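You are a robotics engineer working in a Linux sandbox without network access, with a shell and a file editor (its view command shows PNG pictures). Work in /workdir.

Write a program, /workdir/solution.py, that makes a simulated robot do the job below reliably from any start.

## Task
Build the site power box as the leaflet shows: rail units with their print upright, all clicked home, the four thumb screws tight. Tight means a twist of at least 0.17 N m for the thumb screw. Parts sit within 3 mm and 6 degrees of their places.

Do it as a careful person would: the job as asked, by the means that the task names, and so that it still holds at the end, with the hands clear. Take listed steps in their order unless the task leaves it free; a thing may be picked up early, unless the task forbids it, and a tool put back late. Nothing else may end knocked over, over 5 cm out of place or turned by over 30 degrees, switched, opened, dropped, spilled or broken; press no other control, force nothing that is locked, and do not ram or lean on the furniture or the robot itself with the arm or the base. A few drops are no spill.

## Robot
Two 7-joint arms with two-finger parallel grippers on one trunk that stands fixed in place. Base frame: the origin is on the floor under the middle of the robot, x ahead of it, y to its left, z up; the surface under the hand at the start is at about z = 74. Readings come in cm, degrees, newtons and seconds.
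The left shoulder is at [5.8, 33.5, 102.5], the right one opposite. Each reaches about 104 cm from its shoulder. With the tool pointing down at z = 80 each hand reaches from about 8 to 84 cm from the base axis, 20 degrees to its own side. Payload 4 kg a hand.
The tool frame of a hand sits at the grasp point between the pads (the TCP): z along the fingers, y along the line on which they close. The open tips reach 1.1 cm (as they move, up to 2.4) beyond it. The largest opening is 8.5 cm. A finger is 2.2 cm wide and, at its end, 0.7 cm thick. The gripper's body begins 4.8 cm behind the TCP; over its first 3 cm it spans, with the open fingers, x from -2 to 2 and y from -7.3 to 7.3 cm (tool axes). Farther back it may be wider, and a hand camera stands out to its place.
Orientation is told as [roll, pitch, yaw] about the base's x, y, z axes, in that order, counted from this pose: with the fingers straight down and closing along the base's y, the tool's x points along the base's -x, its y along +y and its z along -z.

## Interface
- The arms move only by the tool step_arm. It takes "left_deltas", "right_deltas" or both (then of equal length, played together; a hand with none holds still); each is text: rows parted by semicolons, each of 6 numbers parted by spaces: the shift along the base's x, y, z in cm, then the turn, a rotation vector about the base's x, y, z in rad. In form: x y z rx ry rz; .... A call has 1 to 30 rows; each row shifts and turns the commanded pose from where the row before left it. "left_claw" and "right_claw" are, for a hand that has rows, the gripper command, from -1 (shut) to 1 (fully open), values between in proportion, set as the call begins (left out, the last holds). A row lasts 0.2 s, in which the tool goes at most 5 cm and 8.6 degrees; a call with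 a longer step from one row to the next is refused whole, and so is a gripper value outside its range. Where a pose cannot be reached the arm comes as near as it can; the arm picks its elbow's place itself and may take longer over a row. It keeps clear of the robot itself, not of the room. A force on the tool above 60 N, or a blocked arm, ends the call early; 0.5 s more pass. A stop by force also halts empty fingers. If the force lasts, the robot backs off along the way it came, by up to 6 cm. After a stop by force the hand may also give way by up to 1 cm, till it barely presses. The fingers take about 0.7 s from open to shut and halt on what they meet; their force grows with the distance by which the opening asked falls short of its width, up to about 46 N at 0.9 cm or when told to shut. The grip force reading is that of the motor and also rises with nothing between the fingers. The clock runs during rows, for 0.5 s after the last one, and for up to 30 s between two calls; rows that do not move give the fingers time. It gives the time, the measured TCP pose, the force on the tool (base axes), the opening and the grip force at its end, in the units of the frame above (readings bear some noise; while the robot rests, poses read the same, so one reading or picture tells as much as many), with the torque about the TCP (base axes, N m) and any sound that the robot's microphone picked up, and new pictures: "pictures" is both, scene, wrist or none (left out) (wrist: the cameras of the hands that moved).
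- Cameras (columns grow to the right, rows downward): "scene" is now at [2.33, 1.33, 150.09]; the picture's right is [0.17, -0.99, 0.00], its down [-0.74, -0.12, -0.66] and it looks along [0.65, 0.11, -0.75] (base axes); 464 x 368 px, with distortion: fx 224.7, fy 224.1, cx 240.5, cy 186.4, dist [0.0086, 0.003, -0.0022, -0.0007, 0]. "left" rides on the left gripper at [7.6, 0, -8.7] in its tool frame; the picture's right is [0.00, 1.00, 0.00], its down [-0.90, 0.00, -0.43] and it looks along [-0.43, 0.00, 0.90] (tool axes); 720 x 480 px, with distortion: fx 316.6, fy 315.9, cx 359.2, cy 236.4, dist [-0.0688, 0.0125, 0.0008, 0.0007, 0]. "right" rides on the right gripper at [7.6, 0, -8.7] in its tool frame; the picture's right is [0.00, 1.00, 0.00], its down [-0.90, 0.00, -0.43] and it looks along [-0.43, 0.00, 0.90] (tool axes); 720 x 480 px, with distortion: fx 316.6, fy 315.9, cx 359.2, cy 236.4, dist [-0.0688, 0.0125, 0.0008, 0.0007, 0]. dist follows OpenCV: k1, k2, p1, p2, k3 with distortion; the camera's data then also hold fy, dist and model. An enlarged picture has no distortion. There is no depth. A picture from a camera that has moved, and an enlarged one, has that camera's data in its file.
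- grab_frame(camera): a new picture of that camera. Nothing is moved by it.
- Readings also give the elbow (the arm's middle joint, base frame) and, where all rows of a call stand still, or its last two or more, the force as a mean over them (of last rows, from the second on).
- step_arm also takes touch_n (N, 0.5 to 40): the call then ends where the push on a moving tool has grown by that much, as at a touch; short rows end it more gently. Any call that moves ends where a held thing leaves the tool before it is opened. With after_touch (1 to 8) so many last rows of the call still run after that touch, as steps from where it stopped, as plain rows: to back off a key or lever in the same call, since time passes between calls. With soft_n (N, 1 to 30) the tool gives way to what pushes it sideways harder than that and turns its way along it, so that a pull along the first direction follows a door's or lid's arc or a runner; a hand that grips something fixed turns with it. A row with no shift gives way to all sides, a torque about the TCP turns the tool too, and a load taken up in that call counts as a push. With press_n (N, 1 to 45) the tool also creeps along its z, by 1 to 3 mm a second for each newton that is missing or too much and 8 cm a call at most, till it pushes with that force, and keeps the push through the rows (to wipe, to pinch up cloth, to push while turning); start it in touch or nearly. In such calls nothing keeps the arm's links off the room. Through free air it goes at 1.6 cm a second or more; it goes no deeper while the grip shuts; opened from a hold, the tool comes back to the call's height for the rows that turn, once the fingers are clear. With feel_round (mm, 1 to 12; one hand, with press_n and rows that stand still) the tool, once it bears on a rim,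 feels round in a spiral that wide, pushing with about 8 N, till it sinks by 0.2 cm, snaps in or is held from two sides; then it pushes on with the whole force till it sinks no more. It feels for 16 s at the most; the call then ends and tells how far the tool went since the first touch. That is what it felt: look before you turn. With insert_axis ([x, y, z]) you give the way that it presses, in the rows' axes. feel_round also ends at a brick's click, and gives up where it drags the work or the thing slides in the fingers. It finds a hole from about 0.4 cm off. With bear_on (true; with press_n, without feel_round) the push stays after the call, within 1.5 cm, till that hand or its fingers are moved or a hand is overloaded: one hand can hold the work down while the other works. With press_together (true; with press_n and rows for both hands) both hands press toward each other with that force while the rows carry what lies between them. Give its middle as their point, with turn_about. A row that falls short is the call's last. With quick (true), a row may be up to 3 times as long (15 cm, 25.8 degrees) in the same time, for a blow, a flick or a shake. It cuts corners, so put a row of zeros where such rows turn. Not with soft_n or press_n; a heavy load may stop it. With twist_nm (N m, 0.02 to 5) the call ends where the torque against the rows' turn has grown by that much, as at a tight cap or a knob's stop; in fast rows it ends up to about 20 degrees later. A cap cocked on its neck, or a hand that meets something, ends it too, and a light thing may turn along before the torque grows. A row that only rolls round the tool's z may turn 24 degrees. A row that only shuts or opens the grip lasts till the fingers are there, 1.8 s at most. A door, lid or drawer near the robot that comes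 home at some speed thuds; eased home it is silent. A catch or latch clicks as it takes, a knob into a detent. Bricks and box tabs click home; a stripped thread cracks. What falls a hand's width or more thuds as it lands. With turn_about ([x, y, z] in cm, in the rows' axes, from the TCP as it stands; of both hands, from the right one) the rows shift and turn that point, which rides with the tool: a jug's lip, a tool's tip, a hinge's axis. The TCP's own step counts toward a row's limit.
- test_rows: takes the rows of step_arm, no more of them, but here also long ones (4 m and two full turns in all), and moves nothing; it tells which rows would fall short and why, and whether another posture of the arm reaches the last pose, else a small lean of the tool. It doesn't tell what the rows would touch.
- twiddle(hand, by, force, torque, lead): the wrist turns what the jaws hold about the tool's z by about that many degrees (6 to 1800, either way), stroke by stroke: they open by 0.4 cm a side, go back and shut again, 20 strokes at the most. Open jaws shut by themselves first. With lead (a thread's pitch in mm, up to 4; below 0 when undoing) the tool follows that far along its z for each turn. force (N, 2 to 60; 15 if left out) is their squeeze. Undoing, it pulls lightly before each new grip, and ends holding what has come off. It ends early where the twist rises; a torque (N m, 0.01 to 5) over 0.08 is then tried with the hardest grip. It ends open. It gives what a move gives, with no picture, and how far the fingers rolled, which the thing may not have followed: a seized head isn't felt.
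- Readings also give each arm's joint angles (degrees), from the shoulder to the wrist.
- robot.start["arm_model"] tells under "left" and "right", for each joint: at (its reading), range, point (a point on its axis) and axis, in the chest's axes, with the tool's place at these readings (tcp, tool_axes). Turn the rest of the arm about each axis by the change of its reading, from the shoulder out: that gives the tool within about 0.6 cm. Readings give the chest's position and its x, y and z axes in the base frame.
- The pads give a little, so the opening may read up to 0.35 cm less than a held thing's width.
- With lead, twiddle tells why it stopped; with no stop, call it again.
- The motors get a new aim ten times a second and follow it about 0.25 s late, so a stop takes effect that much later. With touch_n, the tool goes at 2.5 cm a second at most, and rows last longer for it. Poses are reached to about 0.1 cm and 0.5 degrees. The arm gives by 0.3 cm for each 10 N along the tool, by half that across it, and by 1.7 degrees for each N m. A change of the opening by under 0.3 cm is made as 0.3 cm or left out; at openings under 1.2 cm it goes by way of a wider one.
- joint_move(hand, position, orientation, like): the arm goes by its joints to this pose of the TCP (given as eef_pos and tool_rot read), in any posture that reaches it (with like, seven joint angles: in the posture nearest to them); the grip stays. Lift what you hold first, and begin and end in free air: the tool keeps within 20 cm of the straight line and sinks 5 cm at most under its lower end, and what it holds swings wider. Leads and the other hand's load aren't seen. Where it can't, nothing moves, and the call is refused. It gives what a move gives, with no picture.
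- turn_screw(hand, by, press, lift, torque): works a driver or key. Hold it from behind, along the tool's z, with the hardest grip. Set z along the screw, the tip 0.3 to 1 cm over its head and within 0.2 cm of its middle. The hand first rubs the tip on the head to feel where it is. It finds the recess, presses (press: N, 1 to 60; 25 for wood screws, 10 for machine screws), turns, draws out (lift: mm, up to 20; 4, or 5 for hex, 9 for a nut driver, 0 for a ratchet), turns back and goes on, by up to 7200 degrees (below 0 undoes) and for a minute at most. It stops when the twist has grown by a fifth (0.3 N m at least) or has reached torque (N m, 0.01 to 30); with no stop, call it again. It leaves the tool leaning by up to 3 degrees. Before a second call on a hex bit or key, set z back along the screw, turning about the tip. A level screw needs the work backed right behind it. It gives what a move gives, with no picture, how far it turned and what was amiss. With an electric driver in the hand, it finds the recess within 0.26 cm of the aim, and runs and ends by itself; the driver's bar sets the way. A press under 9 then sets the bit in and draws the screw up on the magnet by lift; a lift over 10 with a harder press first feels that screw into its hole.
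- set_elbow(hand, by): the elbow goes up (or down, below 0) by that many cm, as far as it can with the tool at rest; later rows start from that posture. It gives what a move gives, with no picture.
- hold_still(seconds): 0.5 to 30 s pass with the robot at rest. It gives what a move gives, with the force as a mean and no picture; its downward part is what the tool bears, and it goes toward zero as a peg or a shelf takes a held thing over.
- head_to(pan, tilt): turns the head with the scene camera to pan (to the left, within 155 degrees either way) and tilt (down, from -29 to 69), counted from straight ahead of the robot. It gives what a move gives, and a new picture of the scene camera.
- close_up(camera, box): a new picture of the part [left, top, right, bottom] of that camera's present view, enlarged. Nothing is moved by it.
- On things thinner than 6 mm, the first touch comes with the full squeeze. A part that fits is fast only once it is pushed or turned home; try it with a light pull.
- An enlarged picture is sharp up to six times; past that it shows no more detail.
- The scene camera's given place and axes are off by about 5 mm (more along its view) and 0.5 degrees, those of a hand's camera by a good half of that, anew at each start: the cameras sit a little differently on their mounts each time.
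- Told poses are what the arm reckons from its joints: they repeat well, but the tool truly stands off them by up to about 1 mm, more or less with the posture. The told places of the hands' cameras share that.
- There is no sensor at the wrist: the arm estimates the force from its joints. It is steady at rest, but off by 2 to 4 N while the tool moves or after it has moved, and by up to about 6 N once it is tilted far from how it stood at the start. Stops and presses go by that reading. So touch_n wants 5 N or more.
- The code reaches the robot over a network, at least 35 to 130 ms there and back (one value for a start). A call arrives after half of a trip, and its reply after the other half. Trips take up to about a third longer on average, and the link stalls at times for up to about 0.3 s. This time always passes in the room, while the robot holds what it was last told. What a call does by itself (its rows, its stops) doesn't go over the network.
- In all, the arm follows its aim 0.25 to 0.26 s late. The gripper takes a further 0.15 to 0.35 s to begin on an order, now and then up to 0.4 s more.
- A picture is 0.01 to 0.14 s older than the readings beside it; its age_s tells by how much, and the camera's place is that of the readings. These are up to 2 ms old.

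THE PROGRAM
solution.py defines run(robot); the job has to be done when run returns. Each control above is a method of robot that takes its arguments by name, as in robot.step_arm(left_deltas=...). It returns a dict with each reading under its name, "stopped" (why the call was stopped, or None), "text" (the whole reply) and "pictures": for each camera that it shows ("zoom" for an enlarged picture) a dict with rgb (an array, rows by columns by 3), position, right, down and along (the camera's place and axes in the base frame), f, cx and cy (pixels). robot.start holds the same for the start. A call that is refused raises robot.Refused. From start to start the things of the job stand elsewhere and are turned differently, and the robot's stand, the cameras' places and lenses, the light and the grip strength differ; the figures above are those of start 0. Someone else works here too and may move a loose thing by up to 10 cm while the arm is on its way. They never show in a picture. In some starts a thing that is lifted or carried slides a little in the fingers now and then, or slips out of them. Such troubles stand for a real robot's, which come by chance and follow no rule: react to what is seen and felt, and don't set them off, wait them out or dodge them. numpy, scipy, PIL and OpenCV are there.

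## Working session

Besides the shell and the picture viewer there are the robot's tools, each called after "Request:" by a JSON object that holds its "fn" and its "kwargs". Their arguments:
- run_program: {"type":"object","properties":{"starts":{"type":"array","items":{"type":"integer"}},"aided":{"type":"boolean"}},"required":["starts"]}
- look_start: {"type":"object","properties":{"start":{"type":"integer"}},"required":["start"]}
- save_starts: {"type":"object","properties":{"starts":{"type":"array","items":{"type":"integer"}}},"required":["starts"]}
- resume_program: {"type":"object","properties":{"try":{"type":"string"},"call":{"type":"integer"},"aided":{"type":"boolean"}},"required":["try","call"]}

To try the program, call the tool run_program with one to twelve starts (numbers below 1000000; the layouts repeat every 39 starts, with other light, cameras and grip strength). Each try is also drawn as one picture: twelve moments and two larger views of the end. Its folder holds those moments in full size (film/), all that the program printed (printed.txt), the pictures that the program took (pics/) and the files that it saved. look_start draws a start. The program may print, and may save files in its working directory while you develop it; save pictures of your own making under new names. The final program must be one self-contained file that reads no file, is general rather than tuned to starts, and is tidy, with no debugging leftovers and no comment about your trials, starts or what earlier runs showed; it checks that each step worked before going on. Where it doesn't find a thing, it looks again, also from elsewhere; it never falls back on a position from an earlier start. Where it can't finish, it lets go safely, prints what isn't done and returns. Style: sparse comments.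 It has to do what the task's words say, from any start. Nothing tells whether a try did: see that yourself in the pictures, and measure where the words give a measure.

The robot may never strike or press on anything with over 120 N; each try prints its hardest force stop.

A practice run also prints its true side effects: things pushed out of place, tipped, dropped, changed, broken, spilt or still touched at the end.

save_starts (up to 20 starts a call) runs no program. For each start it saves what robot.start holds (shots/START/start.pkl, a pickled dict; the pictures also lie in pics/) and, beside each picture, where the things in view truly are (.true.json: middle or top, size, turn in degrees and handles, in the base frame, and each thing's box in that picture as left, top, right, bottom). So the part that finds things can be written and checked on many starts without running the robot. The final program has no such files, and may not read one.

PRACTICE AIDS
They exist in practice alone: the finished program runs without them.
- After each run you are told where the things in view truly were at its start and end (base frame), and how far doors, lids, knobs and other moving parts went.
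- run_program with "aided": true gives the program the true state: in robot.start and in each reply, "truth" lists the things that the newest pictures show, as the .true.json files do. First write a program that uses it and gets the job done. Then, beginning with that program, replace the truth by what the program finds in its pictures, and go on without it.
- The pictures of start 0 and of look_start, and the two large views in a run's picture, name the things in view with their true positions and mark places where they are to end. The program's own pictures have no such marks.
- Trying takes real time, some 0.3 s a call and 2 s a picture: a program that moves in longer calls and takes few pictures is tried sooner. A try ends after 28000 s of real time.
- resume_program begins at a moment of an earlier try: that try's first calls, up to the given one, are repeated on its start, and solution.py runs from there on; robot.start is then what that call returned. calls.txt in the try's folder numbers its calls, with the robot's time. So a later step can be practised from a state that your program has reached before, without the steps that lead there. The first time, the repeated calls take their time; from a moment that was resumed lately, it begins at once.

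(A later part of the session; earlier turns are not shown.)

```bash
cd /workdir && cat src/15_parts.py
```

```text
# ---------------------------------------------------------------- the parts

BOTH = (-1, 1)
FLOOR, RIM = 0.6, 5.4
RIBS = -11.7 + np.r_[0, 4, 8 + 2.2 * np.arange(8)]
RAIL_Y, POCKET_Y, BUSBAR_Y = 4.2, -5.4, -0.7
POCKETS = (-7.6, 0, 7.6)
SCREW_HEAD, SCREW_SINK, SCREW_TRAVEL, SCREW_TURN = 2.2, 0.8, 0.6, 2160
BOSSES = [(13.3 * a, 8.0 * b) for a, b in ((-1, -1), (1, 1), (1, -1), (-1, 1))]


def case_solids():
    wall = (FLOOR, RIM)
    solids = [block("black", 14.5, (8.83 * k, 9.2 * k), wall) for k in BOTH]
    solids += [block("black", (-14.5, -14.13), (1.4 * k, 9.2 * k), wall) for k in BOTH]
    solids += [block("black", (14.13, 14.5), 9.2, wall), block("black", (-14.5, -14.13), 1.4, (FLOOR, 2.0))]
    solids += [block("floor", 14.5, 9.2, (0, FLOOR)), block("steel", 11.7, (RAIL_Y - 1.72, RAIL_Y + 1.72), (FLOOR, 1.1))]
    solids += [drum("black", [(FLOOR, 0.8), (RIM, 0.8)], x, y, 16) for x, y in BOSSES]
    solids += [block("black", (x - 0.15, x + 0.15), (RAIL_Y - 2.4, RAIL_Y + 2.4), (FLOOR, 1.65), top=0.08) for x in RIBS]
    for x, k in itertools.product(POCKETS, BOTH):
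        solids += [block("black", (x + 2.05 * k, x + 2.35 * k), (POCKET_Y - 2.05, POCKET_Y + 2.05), (FLOOR, 1.58), top=0.08),
                   block("black", (x - 2.35, x + 2.35), (POCKET_Y + 1.75 * k, POCKET_Y + 2.05 * k), (FLOOR, 1.58), top=0.08)]
    for k in BOTH:
        solids.append(block("black", (7.62 * k, 7.88 * k), (BUSBAR_Y - 0.8, BUSBAR_Y + 0.8), (FLOOR, 1.97)))
        solids += [block("black", (6.4 * k, 7.7 * k), (BUSBAR_Y + 0.55 * j, BUSBAR_Y + 0.8 * j), (FLOOR, 1.97)) for j in BOTH]
    return solids


def cover_solids():
    through = (0.49, 0.91)
    solids = [slab("yellow", 14.5, 9.2, [(0.5, 0.7), (0.9, 0.7)]), block(None, 11.65, (RAIL_Y - 2.37, RAIL_Y + 2.37), through)]
    solids += [drum(None, [(z, 2.31) for z in through], x, POCKET_Y) for x in POCKETS]
    solids += [disc("black", 0.37, 0.9, x, y) for x, y in BOSSES]
    solids.append(block("black", 4.9, (-1.77, -0.43), (3.1, 4.3), top=0.12, bottom=0.12))
    for k in BOTH:
        solids += [block("black", (4.0 * k, 4.9 * k), (-1.7, -0.5), (0.9, 3.3)), block("black", 10, (8.5 * k, 8.78 * k), (0, 0.5)),
                   block("yellow", (12.26 * k, 12.56 * k), (RAIL_Y - 1.5, RAIL_Y + 1.5), (0.9, 1.4))]
        solids += [block("yellow", (7.5 * k, 10 * k), (RAIL_Y + 2.77 * j, RAIL_Y + 3.07 * j), (0.9, 1.4)) for j in BOTH]
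    return solids


def unit_solids(colour, half, lever=None, dot=None):
    solids = [block(colour, half, 4, (0.55, 4.4)), block(colour, half, 2.25, (4.4, 6), top=0.15)]
    solids += [block(colour, half, (1.8 * k, 4 * k), (0, 0.55), bottom=0.17) for k in BOTH]
    if lever:
        return solids + [block(lever, half - 0.3, (-1.17, -0.32), (6, 6.8), top=0.1)]
    return solids + [drum(dot, [(6, 0.38), (6.08, 0.33)], y=-0.8, sides=12)]


def outlet_solids(colour):
    return [drum(colour, [(4.6, 2.18), (7.55, 2.18), (7.8, 1.98)], sides=32),
            slab(colour, 2.7, 2.7, [(4.05, 0.17), (4.13, 0.25), (4.52, 0.25), (4.6, 0.17)]),
            block("slate", 2, 1.7, (0, 4.05), bottom=0.2), disc("black", 0.36, 7.8, y=-0.86),
            *[disc("black", 0.26, 7.8, 0.77 * k, 0.47) for k in BOTH]]


def gland_solids():
    solids = [block("white", 0.25, 1.34, (0, 3.4))]
    for k in BOTH:
        outward = pose((0, 0, 1.7), turn("y", 90 * k))
        solids += [block("white", (0.25 * k, 0.6 * k), 1.9, (0, 3.4)), moved(disc("black", 0.6, 1.7), outward),
                   moved(drum("white", [(0.6, 1.3), (1.4, 1.3), (1.7, 1.0)], sides=6), outward)]
    return solids


def busbar_solids():
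    return [block("copper", 7.2, 0.4, (1.8, 2.7)), block("black", 7.5, 0.5, (0, 1.8))]


def screw_solids():
    return [drum("steel", [(2.4, 0.95), (2.55, 1.1), (3.65, 1.1), (3.8, 0.95)]),
            drum("steel", [(1.4, 0.66), (2.4, 0.66)], sides=16), drum("steel", [(0, 0.25), (1.4, 0.25)], sides=12)]


def leaflet_solids():
    sheet = np.array([(x, y, z) for x in span(21) for y, z in ((0, 0), (14, 26.6), (14.3, 26.6), (0.3, 0))])
    return [("paper", sheet), block("floor", 21, (0.3, 19), (0, 0.2))]


def strip_solids():
    return [block("wood", 8.45, 1.4, (0, 1.6))]


def upright(at):
    return bool(at[2, 2] > 0.9)


class Hold(NamedTuple):
    """Two opposite faces, across the y axis of a frame in the part, and the leans about y from which to take them."""
    width: float
    x: float
    z: tuple
    frame: np.ndarray = np.eye(4)
    leans: tuple = (0, 45)
    cost: float = 0.0


class Kind:
    """A sort of thing: its shape, how it may lie, the turns that leave its outline alike or all of it the same, and its holds.

    Let go at one of the righting turns about its x axis, it ends as good as upright."""

    def __init__(self, name, solids, lying=(), alike=(0,), same=(0,), holds=(), spare=(), righting=(), colour=None, plainness=1.0):
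        self.name, self.solids, self.lying, self.holds, self.spare, self.plainness = name, solids, lying, holds, spare, plainness
        self.righting = pose(rotation=turn("x", righting))
        self.alike, self.same, self.unmarked = yawed(alike), yawed(same), len(alike) <= len(same)
        self.colour = MATERIALS.index(colour or solids[0][0])
        self.marks = [MATERIALS.index(solids[-1][0])]

    @cached_property
    def shape(self):
        return Shape(self.solids)

    @cached_property
    def rests(self):
        """Poses on the table, upright first, with the middle over the origin."""
        return np.array([self.lowered(pose(rotation=turn(*way))) for way in [("x", 0), *self.lying]])

    @property
    def usual_rests(self):
        """A screw does not stand on its tip, and seldom lies tipped down onto it."""
        return self.rests[1:3] if self is SCREW else self.rests

    @property
    def all_rests(self):
        return (self.usual_rests[:, None] @ self.alike).reshape(-1, 4, 4)

    @cached_property
    def stances(self):
        """Every pose in which it can stand on the table without toppling."""
        found = []
        for normal in np.unique(ConvexHull(self.shape.corners).equations[:, :3].round(4), axis=0):
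            at = self.lowered(pose(rotation=aligning(unit(normal), -Z)))
            corners = np.float32(apply(at, self.shape.corners))
            if cv2.pointPolygonTest(cv2.convexHull(corners[corners[:, 2] < TABLE_Z + 0.01, :2]), (0, 0), True) > 0.45:
                found.append(at)
        return found

    @cached_property
    def ways_down(self):
        """The poses in which it can be left on the table, each with a penalty."""
        ways = [(rest, 2 * (not upright(rest))) for rest in self.all_rests] + [(self.lowered(at), 4) for at in self.righting]
        return ways + [(stance, 15 - 8 * stance[2, 2]) for stance in self.stances if self is not SCREW]

    def lowered(self, at):
        """A pose turned alike, with the middle over the origin and the lowest corner on the table."""
        x, y, _ = at[:3, :3] @ self.shape.centre
        return pose((-x, -y, TABLE_Z - (self.shape.corners @ at[2, :3]).min()), at[:3, :3])

    def at_rest(self, at):
        return angle(self.settled(at), at) < 7 and abs(apply(self.settled(at), self.shape.centre) - apply(at, self.shape.centre))[2] < 0.45

    def settled(self, at):
        """The nearest pose in which it rests on the table."""
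        rests = (self.rests[:, None] @ self.alike[:2]).reshape(-1, 4, 4)
        rest = rests[np.argmax(rests[:, 2, :3] @ at[2, :3])]
        relative = at[:3, :3] @ rest[:3, :3].T
        degrees = np.degrees(np.arctan2(relative[1, 0] - relative[0, 1], relative[0, 0] + relative[1, 1]))
        return pose(apply(at, self.shape.centre) * (1, 1, 0), turn("z", degrees)) @ rest


def rail_unit(name, colour, half, **mark):
    ends = [pose((0, 0, 2.2), turn("x", 90 * k)) for k in BOTH]
    holds = [Hold(4.5, half, (4.4, 5.85), leans=(0, 90)), Hold(8.0, half, (1.5, 4.4), leans=(30, 135), cost=3.5),
             *[Hold(4.4, half, (2.35, 3.85), end, (45, 135), 1.0) for end in ends]]
    spare = [*[Hold(4.4, half, (2.35, 3.85), end, (0, 30), 1.0) for end in ends], *[Hold(2 * half, 2, (1.5, 4), end @ yawed(90)) for end in ends],
             Hold(2 * half, 2.25, (3.5, 6), yawed(90), cost=1.0), Hold(2 * half, 4, (-3, -0.55), pose(rotation=DOWN) @ yawed(90))]
    return Kind(name, unit_solids(colour, half, **mark), [("y", 90)], (0, 180), holds=holds, spare=spare)


def outlet(name, colour):
    holds, spare = [Hold(4.36, 0.4, (4.6, 7.55), yawed(d), (0, 30 if d % 90 else 90)) for d in range(0, 180, 30)], []
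    for width, half, frame in ((3.4, 2, yawed(0)), (4, 1.7, yawed(90))):
        holds.append(Hold(width, half, (1.2, 4.0), frame, (75, 135), 0.5))
        spare += [Hold(width, half, (-2.5, 0), frame @ pose(rotation=DOWN), (0, 30)), Hold(5.4, 2.4, (4.05, 4.6), frame, (45, 135), 2.0)]
    return Kind(name, outlet_solids(colour), [("y", 80), ("x", 76)], (0, 180, 90, 270), holds=holds, spare=spare)


def lengthwise(askew):
    """A hold on the two ends of a screw that lies too near a wall for the fingers to pass beside it."""
    frame = pose((0, 0, 1.9), turn("y", -90)) @ yawed(90 + askew) @ pose((askew / 60, -0.13 * bool(askew), 0))
    return Hold(4.0 if askew else 3.8, 0.3, (-0.5, -0.25), frame, cost=abs(askew) / 10)


CASE = Kind("case", case_solids(), colour="floor")
LEAFLET = Kind("leaflet", leaflet_solids(), plainness=0.6)
STRIP = Kind("screw holder", strip_solids(), alike=(0, 180), same=(0, 180))
GLAND = Kind("cable gland", gland_solids(), alike=(0, 180), same=(0, 180), righting=[180],
             holds=[Hold(3.4, 0.8, (0.9, 2.5), yawed(90))],
             spare=[Hold(3.4, 0.8, (0.9, 2.5), yawed(90), (60, 135)), Hold(3.8, 0.6, (0.2, 3.2), leans=(0, 135), cost=1.0),
                    *[Hold(2.25, 0.6, (0.7, 1.5), pose((0, 0, 1.7), turn("y", 90 * k)) @ yawed(d), (0, 30), 2.0) for k in BOTH for d in (0, 60, 120)]])
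BUSBAR = Kind("busbar", busbar_solids(), [("x", 90)], (0, 180), (0, 180),
              [Hold(1.0, 7, (0.2, 1.8)), Hold(0.8, 7, (1.8, 2.7), cost=1.0)],
              [Hold(2.75, 7, (-0.4, 0.4), pose((0, 0, 1.35), turn("x", 90 * k)), (0, 0), 2.0) for k in BOTH], plainness=0.75)
MAIN = rail_unit("main switch", "red", 1.8, lever="black")
TRIP = rail_unit("earth leakage trip", "grey", 1.8, lever="blue")
SURGE = rail_unit("surge arrester", "orange", 0.9, dot="green")
LAMP = rail_unit("supply lamp", "black", 0.9, dot="red")
BREAKER = rail_unit("circuit breaker", "white", 0.9, lever="black")
NEUTRAL = rail_unit("neutral block", "blue", 0.9, dot="brass")
EARTH = rail_unit("earth block", "green", 0.9, dot="brass")
RAIL_UNITS = [MAIN, TRIP, SURGE, LAMP, BREAKER, BREAKER, BREAKER, NEUTRAL, EARTH]
YELLOW_OUTLET, BLUE_OUTLET = outlet("yellow outlet", "yellow"), outlet("blue outlet", "blue")
OUTLETS = [YELLOW_OUTLET, BLUE_OUTLET, BLUE_OUTLET]
COVER = Kind("cover", cover_solids(), holds=[Hold(1.34, 3.5, (3.2, 4.2), pose((0, -1.1, 0)))])
SCREW = Kind("thumb screw", screw_solids(), [("y", 90), ("y", 180), ("y", 72)], same=range(0, 360, 30), plainness=0.8,
             holds=[Hold(SCREW_HEAD, 0.35, (2.5, 3.7), yawed(d), (0, 30 if d else 135)) for d in range(0, 180, 30)],
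             spare=[lengthwise(d) for d in (0, 8, -8, 16, -16, 28, -28)])
WINDOW = Kind("window", [block("glass", 12.2, 2.7, (0, 2.4))], alike=(0, 180), same=(0, 180), holds=[Hold(5.4, 11, (0.2, 2.4))],
              righting=[45, -45], plainness=0.8)

# The leaflet's order, with each part's place in the case.
STEPS = [(GLAND, (-14.315, 0, 2.0)), (BUSBAR, (0, BUSBAR_Y, FLOOR)),
         *[(kind, (x, RAIL_Y, FLOOR)) for kind, x in zip(RAIL_UNITS, (RIBS[1:] + RIBS[:-1]) / 2)],
         *[(kind, (x, POCKET_Y, FLOOR)) for kind, x in zip(OUTLETS, POCKETS)],
         (COVER, (0, 0, RIM - 0.5)), *[(SCREW, (x, y, RIM - 1.0)) for x, y in BOSSES], (WINDOW, (0, RAIL_Y, RIM + 0.4))]


class Thing:
    """One thing. It is astray when it does not simply rest on the table, and lost when it has no pose."""

    def __init__(self, kind, at=None):
        self.kind, self.pose, self.seated, self.oriented = kind, at, [], kind.unmarked
        self.former = self.last = None
        self.astray, self.trust, self.handled, self.toppled, self.shunned = False, 1, 0, 0, []

    def put(self, at):
        self.pose = min(at @ self.kind.same, key=lambda twin: twin[2, 0]) if self.astray else self.kind.settled(at)

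    def copy(self, at):
        twin = copy.copy(self)
        twin.pose = at
        return twin

    @property
    def parts(self):
        return [(self.kind.shape, self.pose)] + [(kind.shape, self.pose @ seat) for kind, seat in self.seated]

    @property
    def centre(self):
        return apply(self.pose, self.kind.shape.centre)

    @property
    def upended(self):
        """Whether it is a screw that stands on its head on the table."""
        return self.kind is SCREW and not self.astray and bool(self.pose[2, 2] < -0.9)

    def overlaps(self, other):
        """Whether a good part of the smaller thing lies over or under the larger one."""
        small, large = sorted((self, other), key=lambda thing: thing.kind.shape.radius)
        outline = cv2.convexHull(np.float32(apply(large.pose, large.kind.shape.corners)[:, :2]))
        points = apply(small.pose, small.kind.shape.surface(250)[0][:80])[:, :2]
        return np.mean([cv2.pointPolygonTest(outline, point.tolist(), True) > 0.1 for point in points]) > 0.22


def fingertip(gap):
    """How far the tips reach beyond the tool's origin."""
    return np.sqrt(5.75 ** 2 - (gap / 2 - 0.57) ** 2) - 3.3


def hand_boxes(shut, opening):
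    """The room that the gripper takes between two gaps, in its tool frame: fingertips, links and body."""
    tip, root, inner, outer = fingertip(shut), fingertip(opening), shut / 2, opening / 2
    tips = [box for k in BOTH for box in ((1.1, (k * inner, k * (outer + 0.7)), (root - 3.75, tip)),
                                          (0.75, (k * outer, k * (outer + 1.3)), (root - 3.9, tip - 0.65)))]
    links = [(1.6, (k * (inner + 0.2), k * (outer + 3.3)), (root - 6, tip - 3.8)) for k in BOTH] + [(2, 6.1 + 0.16 * opening, (-9.5, -4.8))]
    body = [(3.8, 3.8, (-20, -10)), ((-5.4, -3), 1.6, (-12, -8.2)), ((3.5, 9.8), 1.6, (-12, -8.2)),
            ((3.5, 8), 4.7, (-17, -14)), (4.8, 4.8, (-36, -20))]
    return tips, links, body


def box_points(boxes, step):
    """Points over the faces of boxes."""
    found = []
    for box in boxes:
        points = grid(*[spaced(*span(side), step) for side in box])
        found.append(points[((points == points.min(0)) | (points == points.max(0))).any(1)])
    return np.vstack(found)


@lru_cache(64)
def finger_shape(gap):
    tips, links, _ = hand_boxes(gap, gap)
    return Shape([block("black", *[np.add(span(side), (-0.1, 0.1)) for side in box]) for box in tips + links])
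```

```bash
cd /workdir && cat src/30_scene.py
```

```text
# ---------------------------------------------------------------- the table and what is on it

LARGE = [[CASE], [COVER], [STRIP]]
SMALL = [OUTLETS + RAIL_UNITS, [BUSBAR, GLAND], [WINDOW], [SCREW]]
SURE, CONVINCING, BELIED = 0.72, 0.55, 0.4
UNSEEN = Shape([block("black", 3, 3, (0, 0.3))])


def table_middle(shot):
    """Finds the teal table top in the head camera's picture."""
    xs, ys = np.arange(0, 141.0), np.arange(-110, 111.0)
    points = apply(inv(camera_pose(shot)), grid(xs, ys, [TABLE_Z]))
    lens = np.array([[shot["f"], 0, shot["cx"]], [0, shot["fy"], shot["cy"]], [0, 0, 1.0]])
    pixels = cv2.projectPoints(points, np.zeros(3), np.zeros(3), lens, np.array(shot["dist"], float))[0]
    light = np.log(cv2.remap(np.asarray(shot["rgb"]), np.float32(pixels.reshape(len(xs), len(ys), 2)), None, cv2.INTER_LINEAR) + 5.0)
    hue = light[..., 1:] - light[..., :1]
    sample = hue[35:95, 60:170].reshape(-1, 2)
    sample = sample[(sample[:, 0] > 0.12) & (sample[:, 0] > sample[:, 1] - 0.15)]
    teal = np.exp(-(np.linalg.norm(hue - np.median(sample[sample[:, 1] > np.median(sample[:, 1])], 0), axis=-1) / 0.15) ** 4)
    cover = cv2.boxFilter(teal, -1, tuple(int(v) for v in 2 * TABLE_HALF[::-1]), borderType=cv2.BORDER_CONSTANT)
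    i, j = np.unravel_index(cover.argmax(), cover.shape)
    return np.array([xs[i], ys[j]]) - 0.5


class Scene:
    """What is believed about the things on the table."""

    def __init__(self, table):
        self.table, self.case, self.blocked = table, Thing(CASE), []
        self.things = [self.case, Thing(LEAFLET), Thing(STRIP)] + [Thing(kind) for kind, _ in STEPS]

    @property
    def known(self):
        return [t for t in self.things if t.pose is not None]

    @property
    def lost(self):
        return [t for t in self.things if t.pose is None]

    def parts(self, *but):
        return [part for t in self.known if t not in but for part in t.parts]

    def relief(self, *but):
        doubtful = [part for t in self.lost if t.former is not None for part in t.copy(t.former).parts]
        return Relief(self.table, self.parts(*but) + doubtful + self.blocked)

    def inward(self, thing):
        return np.min(TABLE_HALF - np.abs(thing.centre[:2] - self.table))

    def block(self, place):
        """Keeps away from a place at which something unseen was felt."""
        self.blocked.append((UNSEEN, pose(np.r_[place[:2, 3], TABLE_Z])))

    def align(self, pictures):
        """Corrects the table's middle by where the pictures show its edges."""
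        offsets = spaced(-6, 6, 0.2)
        for axis in (0, 1):
            rim = grid(*[(-half, half) if k == axis else spaced(6 - half, half - 6, 2) for k, half in enumerate(TABLE_HALF)], [0])
            along, scores = np.eye(3)[axis], 0
            points = np.r_[self.table, TABLE_Z] + rim + offsets[:, None, None] * along
            for picture in pictures:
                for reach in (-0.6, -0.2, 0.2, 0.6):
                    bare = likeness(picture.sample(picture.project(points + reach * np.sign(rim) * along)), 0)
                    scores -= np.sign(reach) * np.sum(bare * picture.shows(points, 15), 1)
            self.table[axis] += offsets[scores.argmax()]

    def find_leaflet(self, pictures):
        """The leaflet stands on the far half of the table and faces the robot."""
        places = np.r_[self.table, TABLE_Z] + grid(spaced(0, 25, 0.7), spaced(-40, 40, 1.0), [0])
        poses, evidence = pose(places, turn("z", -90)), Evidence(LEAFLET, pictures, self.parts(), self.table)
        leaflet = next(t for t in self.things if t.kind is LEAFLET)
        leaflet.pose = poses[np.concatenate([evidence.scores(part, 1500) for part in np.array_split(poses, 10)]).argmax()]
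        fit(leaflet, pictures, self.parts(leaflet), blurs=(1.0, *ROUGH))
        leaflet.merit = judge(leaflet, pictures, self.parts(leaflet))  #D

    def guesses(self, kind, count, pictures, single, tries):
        """Fitted poses of a kind among what the pictures leave unexplained, as (merit, thing), with so many tries at one place."""
        known, chosen, results = self.parts(), [], []
        seated, looks = self.case.seated * (kind is CASE), kind
        if seated:
            solids = kind.solids + [moved(solid, seat) for part, seat in seated for solid in part.solids]
            looks = Kind(kind.name, solids, colour="yellow" if COVER in dict(seated) else "floor")
        searches = [Search(looks, picture, known, self.table) for picture in pictures]
        spots = [(amount * (1 - 0.4 * np.abs(2 * np.divide(cell, s.own.shape) - 1).max() ** 4), k, cell)
                 for k, s in enumerate(searches) for amount, cell in s.spots(count + 3)]
        for _, k, cell in sorted(spots, reverse=True):
            place = searches[k].places[cell]
            if len(chosen) < tries * count + 3 and sum(np.linalg.norm(place - other) < 0.7 * kind.shape.radius for other in chosen) < tries:
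                chosen.append(place)
                for score, at in searches[k].best(searches[k].recentred(cell) if kind in (CASE, COVER) else cell):
                    guess = Thing(kind, at)
                    guess.seated = seated
                    if score > 0 and self.inward(guess) > -2:
                        fit(guess, [pictures[k]], known)
                        shares = [exposure(guess, p, known) if p is pictures[k] or not single else 0 for p in pictures]
                        views = [p for p, share in zip(pictures, shares) if share > 0.3]
                        if views and self.inward(guess) > -1.2:
                            fit(guess, views, known, blurs=FINE)
                            likely = min(1, 0.4 + max(shares)) * (0.7 if guess.pose[2, 2] < -0.9 else 1)
                            if self.inward(guess) < 1:
                                likely *= 1.15 if guess.centre[0] < self.table[0] - 30 else 0.8
                            results.append((judge(guess, views, known) * likely, guess))
        return results

    def search(self, pictures, groups=(*LARGE, *SMALL), single=False, levels=(SURE, CONVINCING, CONVINCING)):
        """Looks for lost things on the table, large ones first, and takes the most convincing guesses first."""
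        for group, (tries, least) in itertools.product(groups, enumerate(levels, 2)):
            wanted = [t.kind for t in self.lost if t.kind in group]
            guesses = [g for kind in dict.fromkeys(wanted) for g in self.guesses(kind, wanted.count(kind), pictures, single, tries)]
            for merit, guess in sorted(guesses, key=lambda g: -g[0]):
                thing = next((t for t in self.lost if t.kind is guess.kind), None)
                rivals = [t for t in self.known if guess.overlaps(t)]
                prevails = guess.kind in (CASE, COVER) and merit > SURE and not any(t.kind in (CASE, COVER, LEAFLET) for t in rivals)
                if thing and merit > least * guess.kind.plainness and (prevails or not rivals):
                    for rival in rivals:
                        self.lose(rival, gone=True)
                    thing.astray, thing.trust = False, 1
                    thing.merit = merit  #D
                    self.accept(thing, guess.pose, pictures)

    def trace(self, thing, pictures, around):
        """Where near a place the pictures hint at a lost thing."""
        known = self.parts()
        amount, spot = next(Evidence(thing.kind, pictures, known, self.table).spots(around, Relief(self.table, known), 1))
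        return spot if amount > 0.7 and thing.kind.shape.radius < 10 else around

    def hunt(self, thing, pictures, around):
        """Looks near a place for a thing in any pose, also on top of others; a free pose that it has yields only to a clearly better one."""
        def tried(at, favour=0.0, spread=ANYHOW):
            guess = Thing(kind, at)
            fit(guess, pictures, known, spread, blurs=FINE if favour else ROUGH)
            merit, hints, points = judge(guess, pictures, known), evidence.scores(guess.pose[None], 1000)[0], apply(guess.pose, skin)
            free = np.mean(relief.under(points, 0) - points[:, 2] > 0.5) < 0.03
            possible = (hints > 0.02 or free and merit > SURE) and points[:, 2].min() > TABLE_Z - 0.5
            return merit * possible, max(hints, 0), favour * free + 0.02 * guess.pose[2, 2], guess.pose

        def ranked(trials):
            most = max(0.1, *(hints for _, hints, _, _ in trials))
            return sorted(trials, key=lambda trial: -trial[0] - 0.5 * trial[1] / most - trial[2])

        kind, known, skin = thing.kind, self.parts(thing), thing.kind.shape.surface(250)[0]
        relief, evidence = Relief(self.table, known), Evidence(kind, pictures, known, self.table)
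        spots = list(evidence.spots(around if thing.pose is None else thing.centre, relief, 3))
        found = [candidate for amount, spot in spots if amount >= 0.6 * spots[0][0] for candidate in evidence.poses(spot, relief)]
        starts = [at for _, at in sorted(found, key=lambda candidate: -candidate[0])[:14]]
        if self.case.pose is not None:
            starts += [raised(self.case.pose @ pose(place), 0.4) for wanted, place in STEPS[len(self.case.seated):][:1] if wanted is kind]
        trials = ranked([tried(at) for at in starts])
        flips = [pose(skin.mean(0)) @ pose(rotation=turn(axis, 180)) @ pose(-skin.mean(0)) for axis in "xyz"]
        trials = ranked(trials + [tried(trial[3] @ flip) for trial in trials[:4] for flip in flips])
        for shakes in np.random.default_rng(0).normal(size=(4, 6, 6)) * ANYHOW:
            if 0.2 < trials[0][0] < 0.85 * kind.plainness:
                middle = trials[0][3] @ pose(skin.mean(0))
                trials = ranked(trials + [tried(middle @ twist(shake) @ pose(-skin.mean(0))) for shake in shakes])
        if thing.pose is not None:
            self.refit(thing, pictures, known)
            trials = ranked(trials + [tried(thing.pose, 0.12, NUDGED / 10)])
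        merit, _, _, at = trials[0]
        thing.merit, thing.score = trials[0][:2]  #D
        if merit > CONVINCING * kind.plainness:
            on_another = any(thing.copy(at).overlaps(other) for other in self.known if other is not thing)
            thing.astray, thing.oriented, thing.trust = on_another or not kind.at_rest(at), kind.unmarked, 1
            self.accept(thing, at, pictures)

    def recheck(self, pictures):
        """Takes back lost things that are still where they were; they are less readily doubted again."""
        for thing in self.lost:
            trial, others = thing.copy(thing.former), self.parts()
            if thing.former is not None and (views := [p for p in pictures if exposure(trial, p, others) > 0.4]):
                merit = self.refit(trial, views, others)
                thing.merit = merit  #D
                if merit > CONVINCING * thing.kind.plainness:
                    thing.trust += 1
                    self.accept(thing, trial.pose, views)

    def confirm(self, picture, focus, carried=()):
        """Refits the things near a point that the picture shows; those that it belies are lost."""
        for thing in self.known:
            if thing.kind is LEAFLET or np.linalg.norm(thing.centre - focus) > 13 + thing.kind.shape.radius:
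                continue
            trial, others = thing.copy(thing.pose), self.parts(thing) + list(carried)
            share = exposure(thing, picture, others) * (2 if thing.kind.shape.radius > 10 else 1)
            if share > 0.35:
                merit = self.refit(trial, [picture], others)
                thing.merit = merit  #D
                if merit * thing.trust < BELIED * thing.kind.plainness * min(1, share + 0.2):
                    self.lose(thing)
                elif share > 0.5 or thing is self.case:
                    self.accept(thing, trial.pose, [picture], carried)
            elif share > 0.08 and thing is self.case:
                fit(trial, [picture], others, NUDGED * (0.3, 0.3, 1, 1, 1, 0.05), blurs=FINE)
                thing.put(trial.pose)

    @staticmethod
    def refit(thing, pictures, others):
        """Fits a thing near its pose; a screw that seems to lie level may also be tipped down, or stand on its head."""
        if thing.astray:
            return refit(thing, pictures, others, ANYHOW / 5, ANYHOW / 2)
        merit = refit(thing, pictures, others, NUDGED, NUDGED)
        if thing.kind is SCREW and abs(thing.pose[2, 2]) < 0.5:
            tipping = inv(SCREW.rests[1]) @ SCREW.rests[3]
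            rival = thing.copy(thing.pose @ (tipping if thing.pose[2, 2] < 0.15 else inv(tipping)))
            if (better := refit(rival, pictures, others, NUDGED, NUDGED)) > merit + 0.1:
                thing.pose, merit = rival.pose, better
            rival.pose = pose(apply(thing.pose, 3.1 * Z) * (1, 1, 0)) @ SCREW.rests[2]
            fit(rival, pictures, others)
            gain = 3 * (explained(rival, pictures, others, thing) - explained(thing, pictures, others, thing)) - 0.1 * thing.toppled
            if (better := judge(rival, pictures, others)) > max(merit - gain, BELIED):
                thing.pose, merit = rival.pose, better
        return merit

    def accept(self, thing, at, pictures, carried=()):
        thing.put(at)
        thing.oriented |= orient(thing, [p for p in pictures if p.shows(thing.centre)], self.parts(thing) + list(carried))
        thing.put(thing.pose)

    def lose(self, thing, gone=False):
        """Gives up a thing's pose; unless it is known to be gone from there, that pose is checked again first."""
        thing.last, thing.former, thing.pose = thing.centre, None if gone else thing.pose, None
        thing.oriented = thing.kind.unmarked

    def strangers(self, picture, carried=()):
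        """Places on the table where the picture shows something unexplained."""
        search = Search(SCREW, picture, self.parts() + list(carried), self.table)
        inside = np.all(np.abs(search.places[..., :2] - self.table) < TABLE_HALF - 3, -1)
        odd = cv2.erode(np.uint8(search.free & inside & (search.bare < 0.02)), np.ones((6, 6)), borderValue=0)
        _, _, stats, middles = cv2.connectedComponentsWithStats(odd)
        return [search.places[int(row), int(column)] for (column, row), size in zip(middles[1:], stats[1:, 4]) if size > 25]
```

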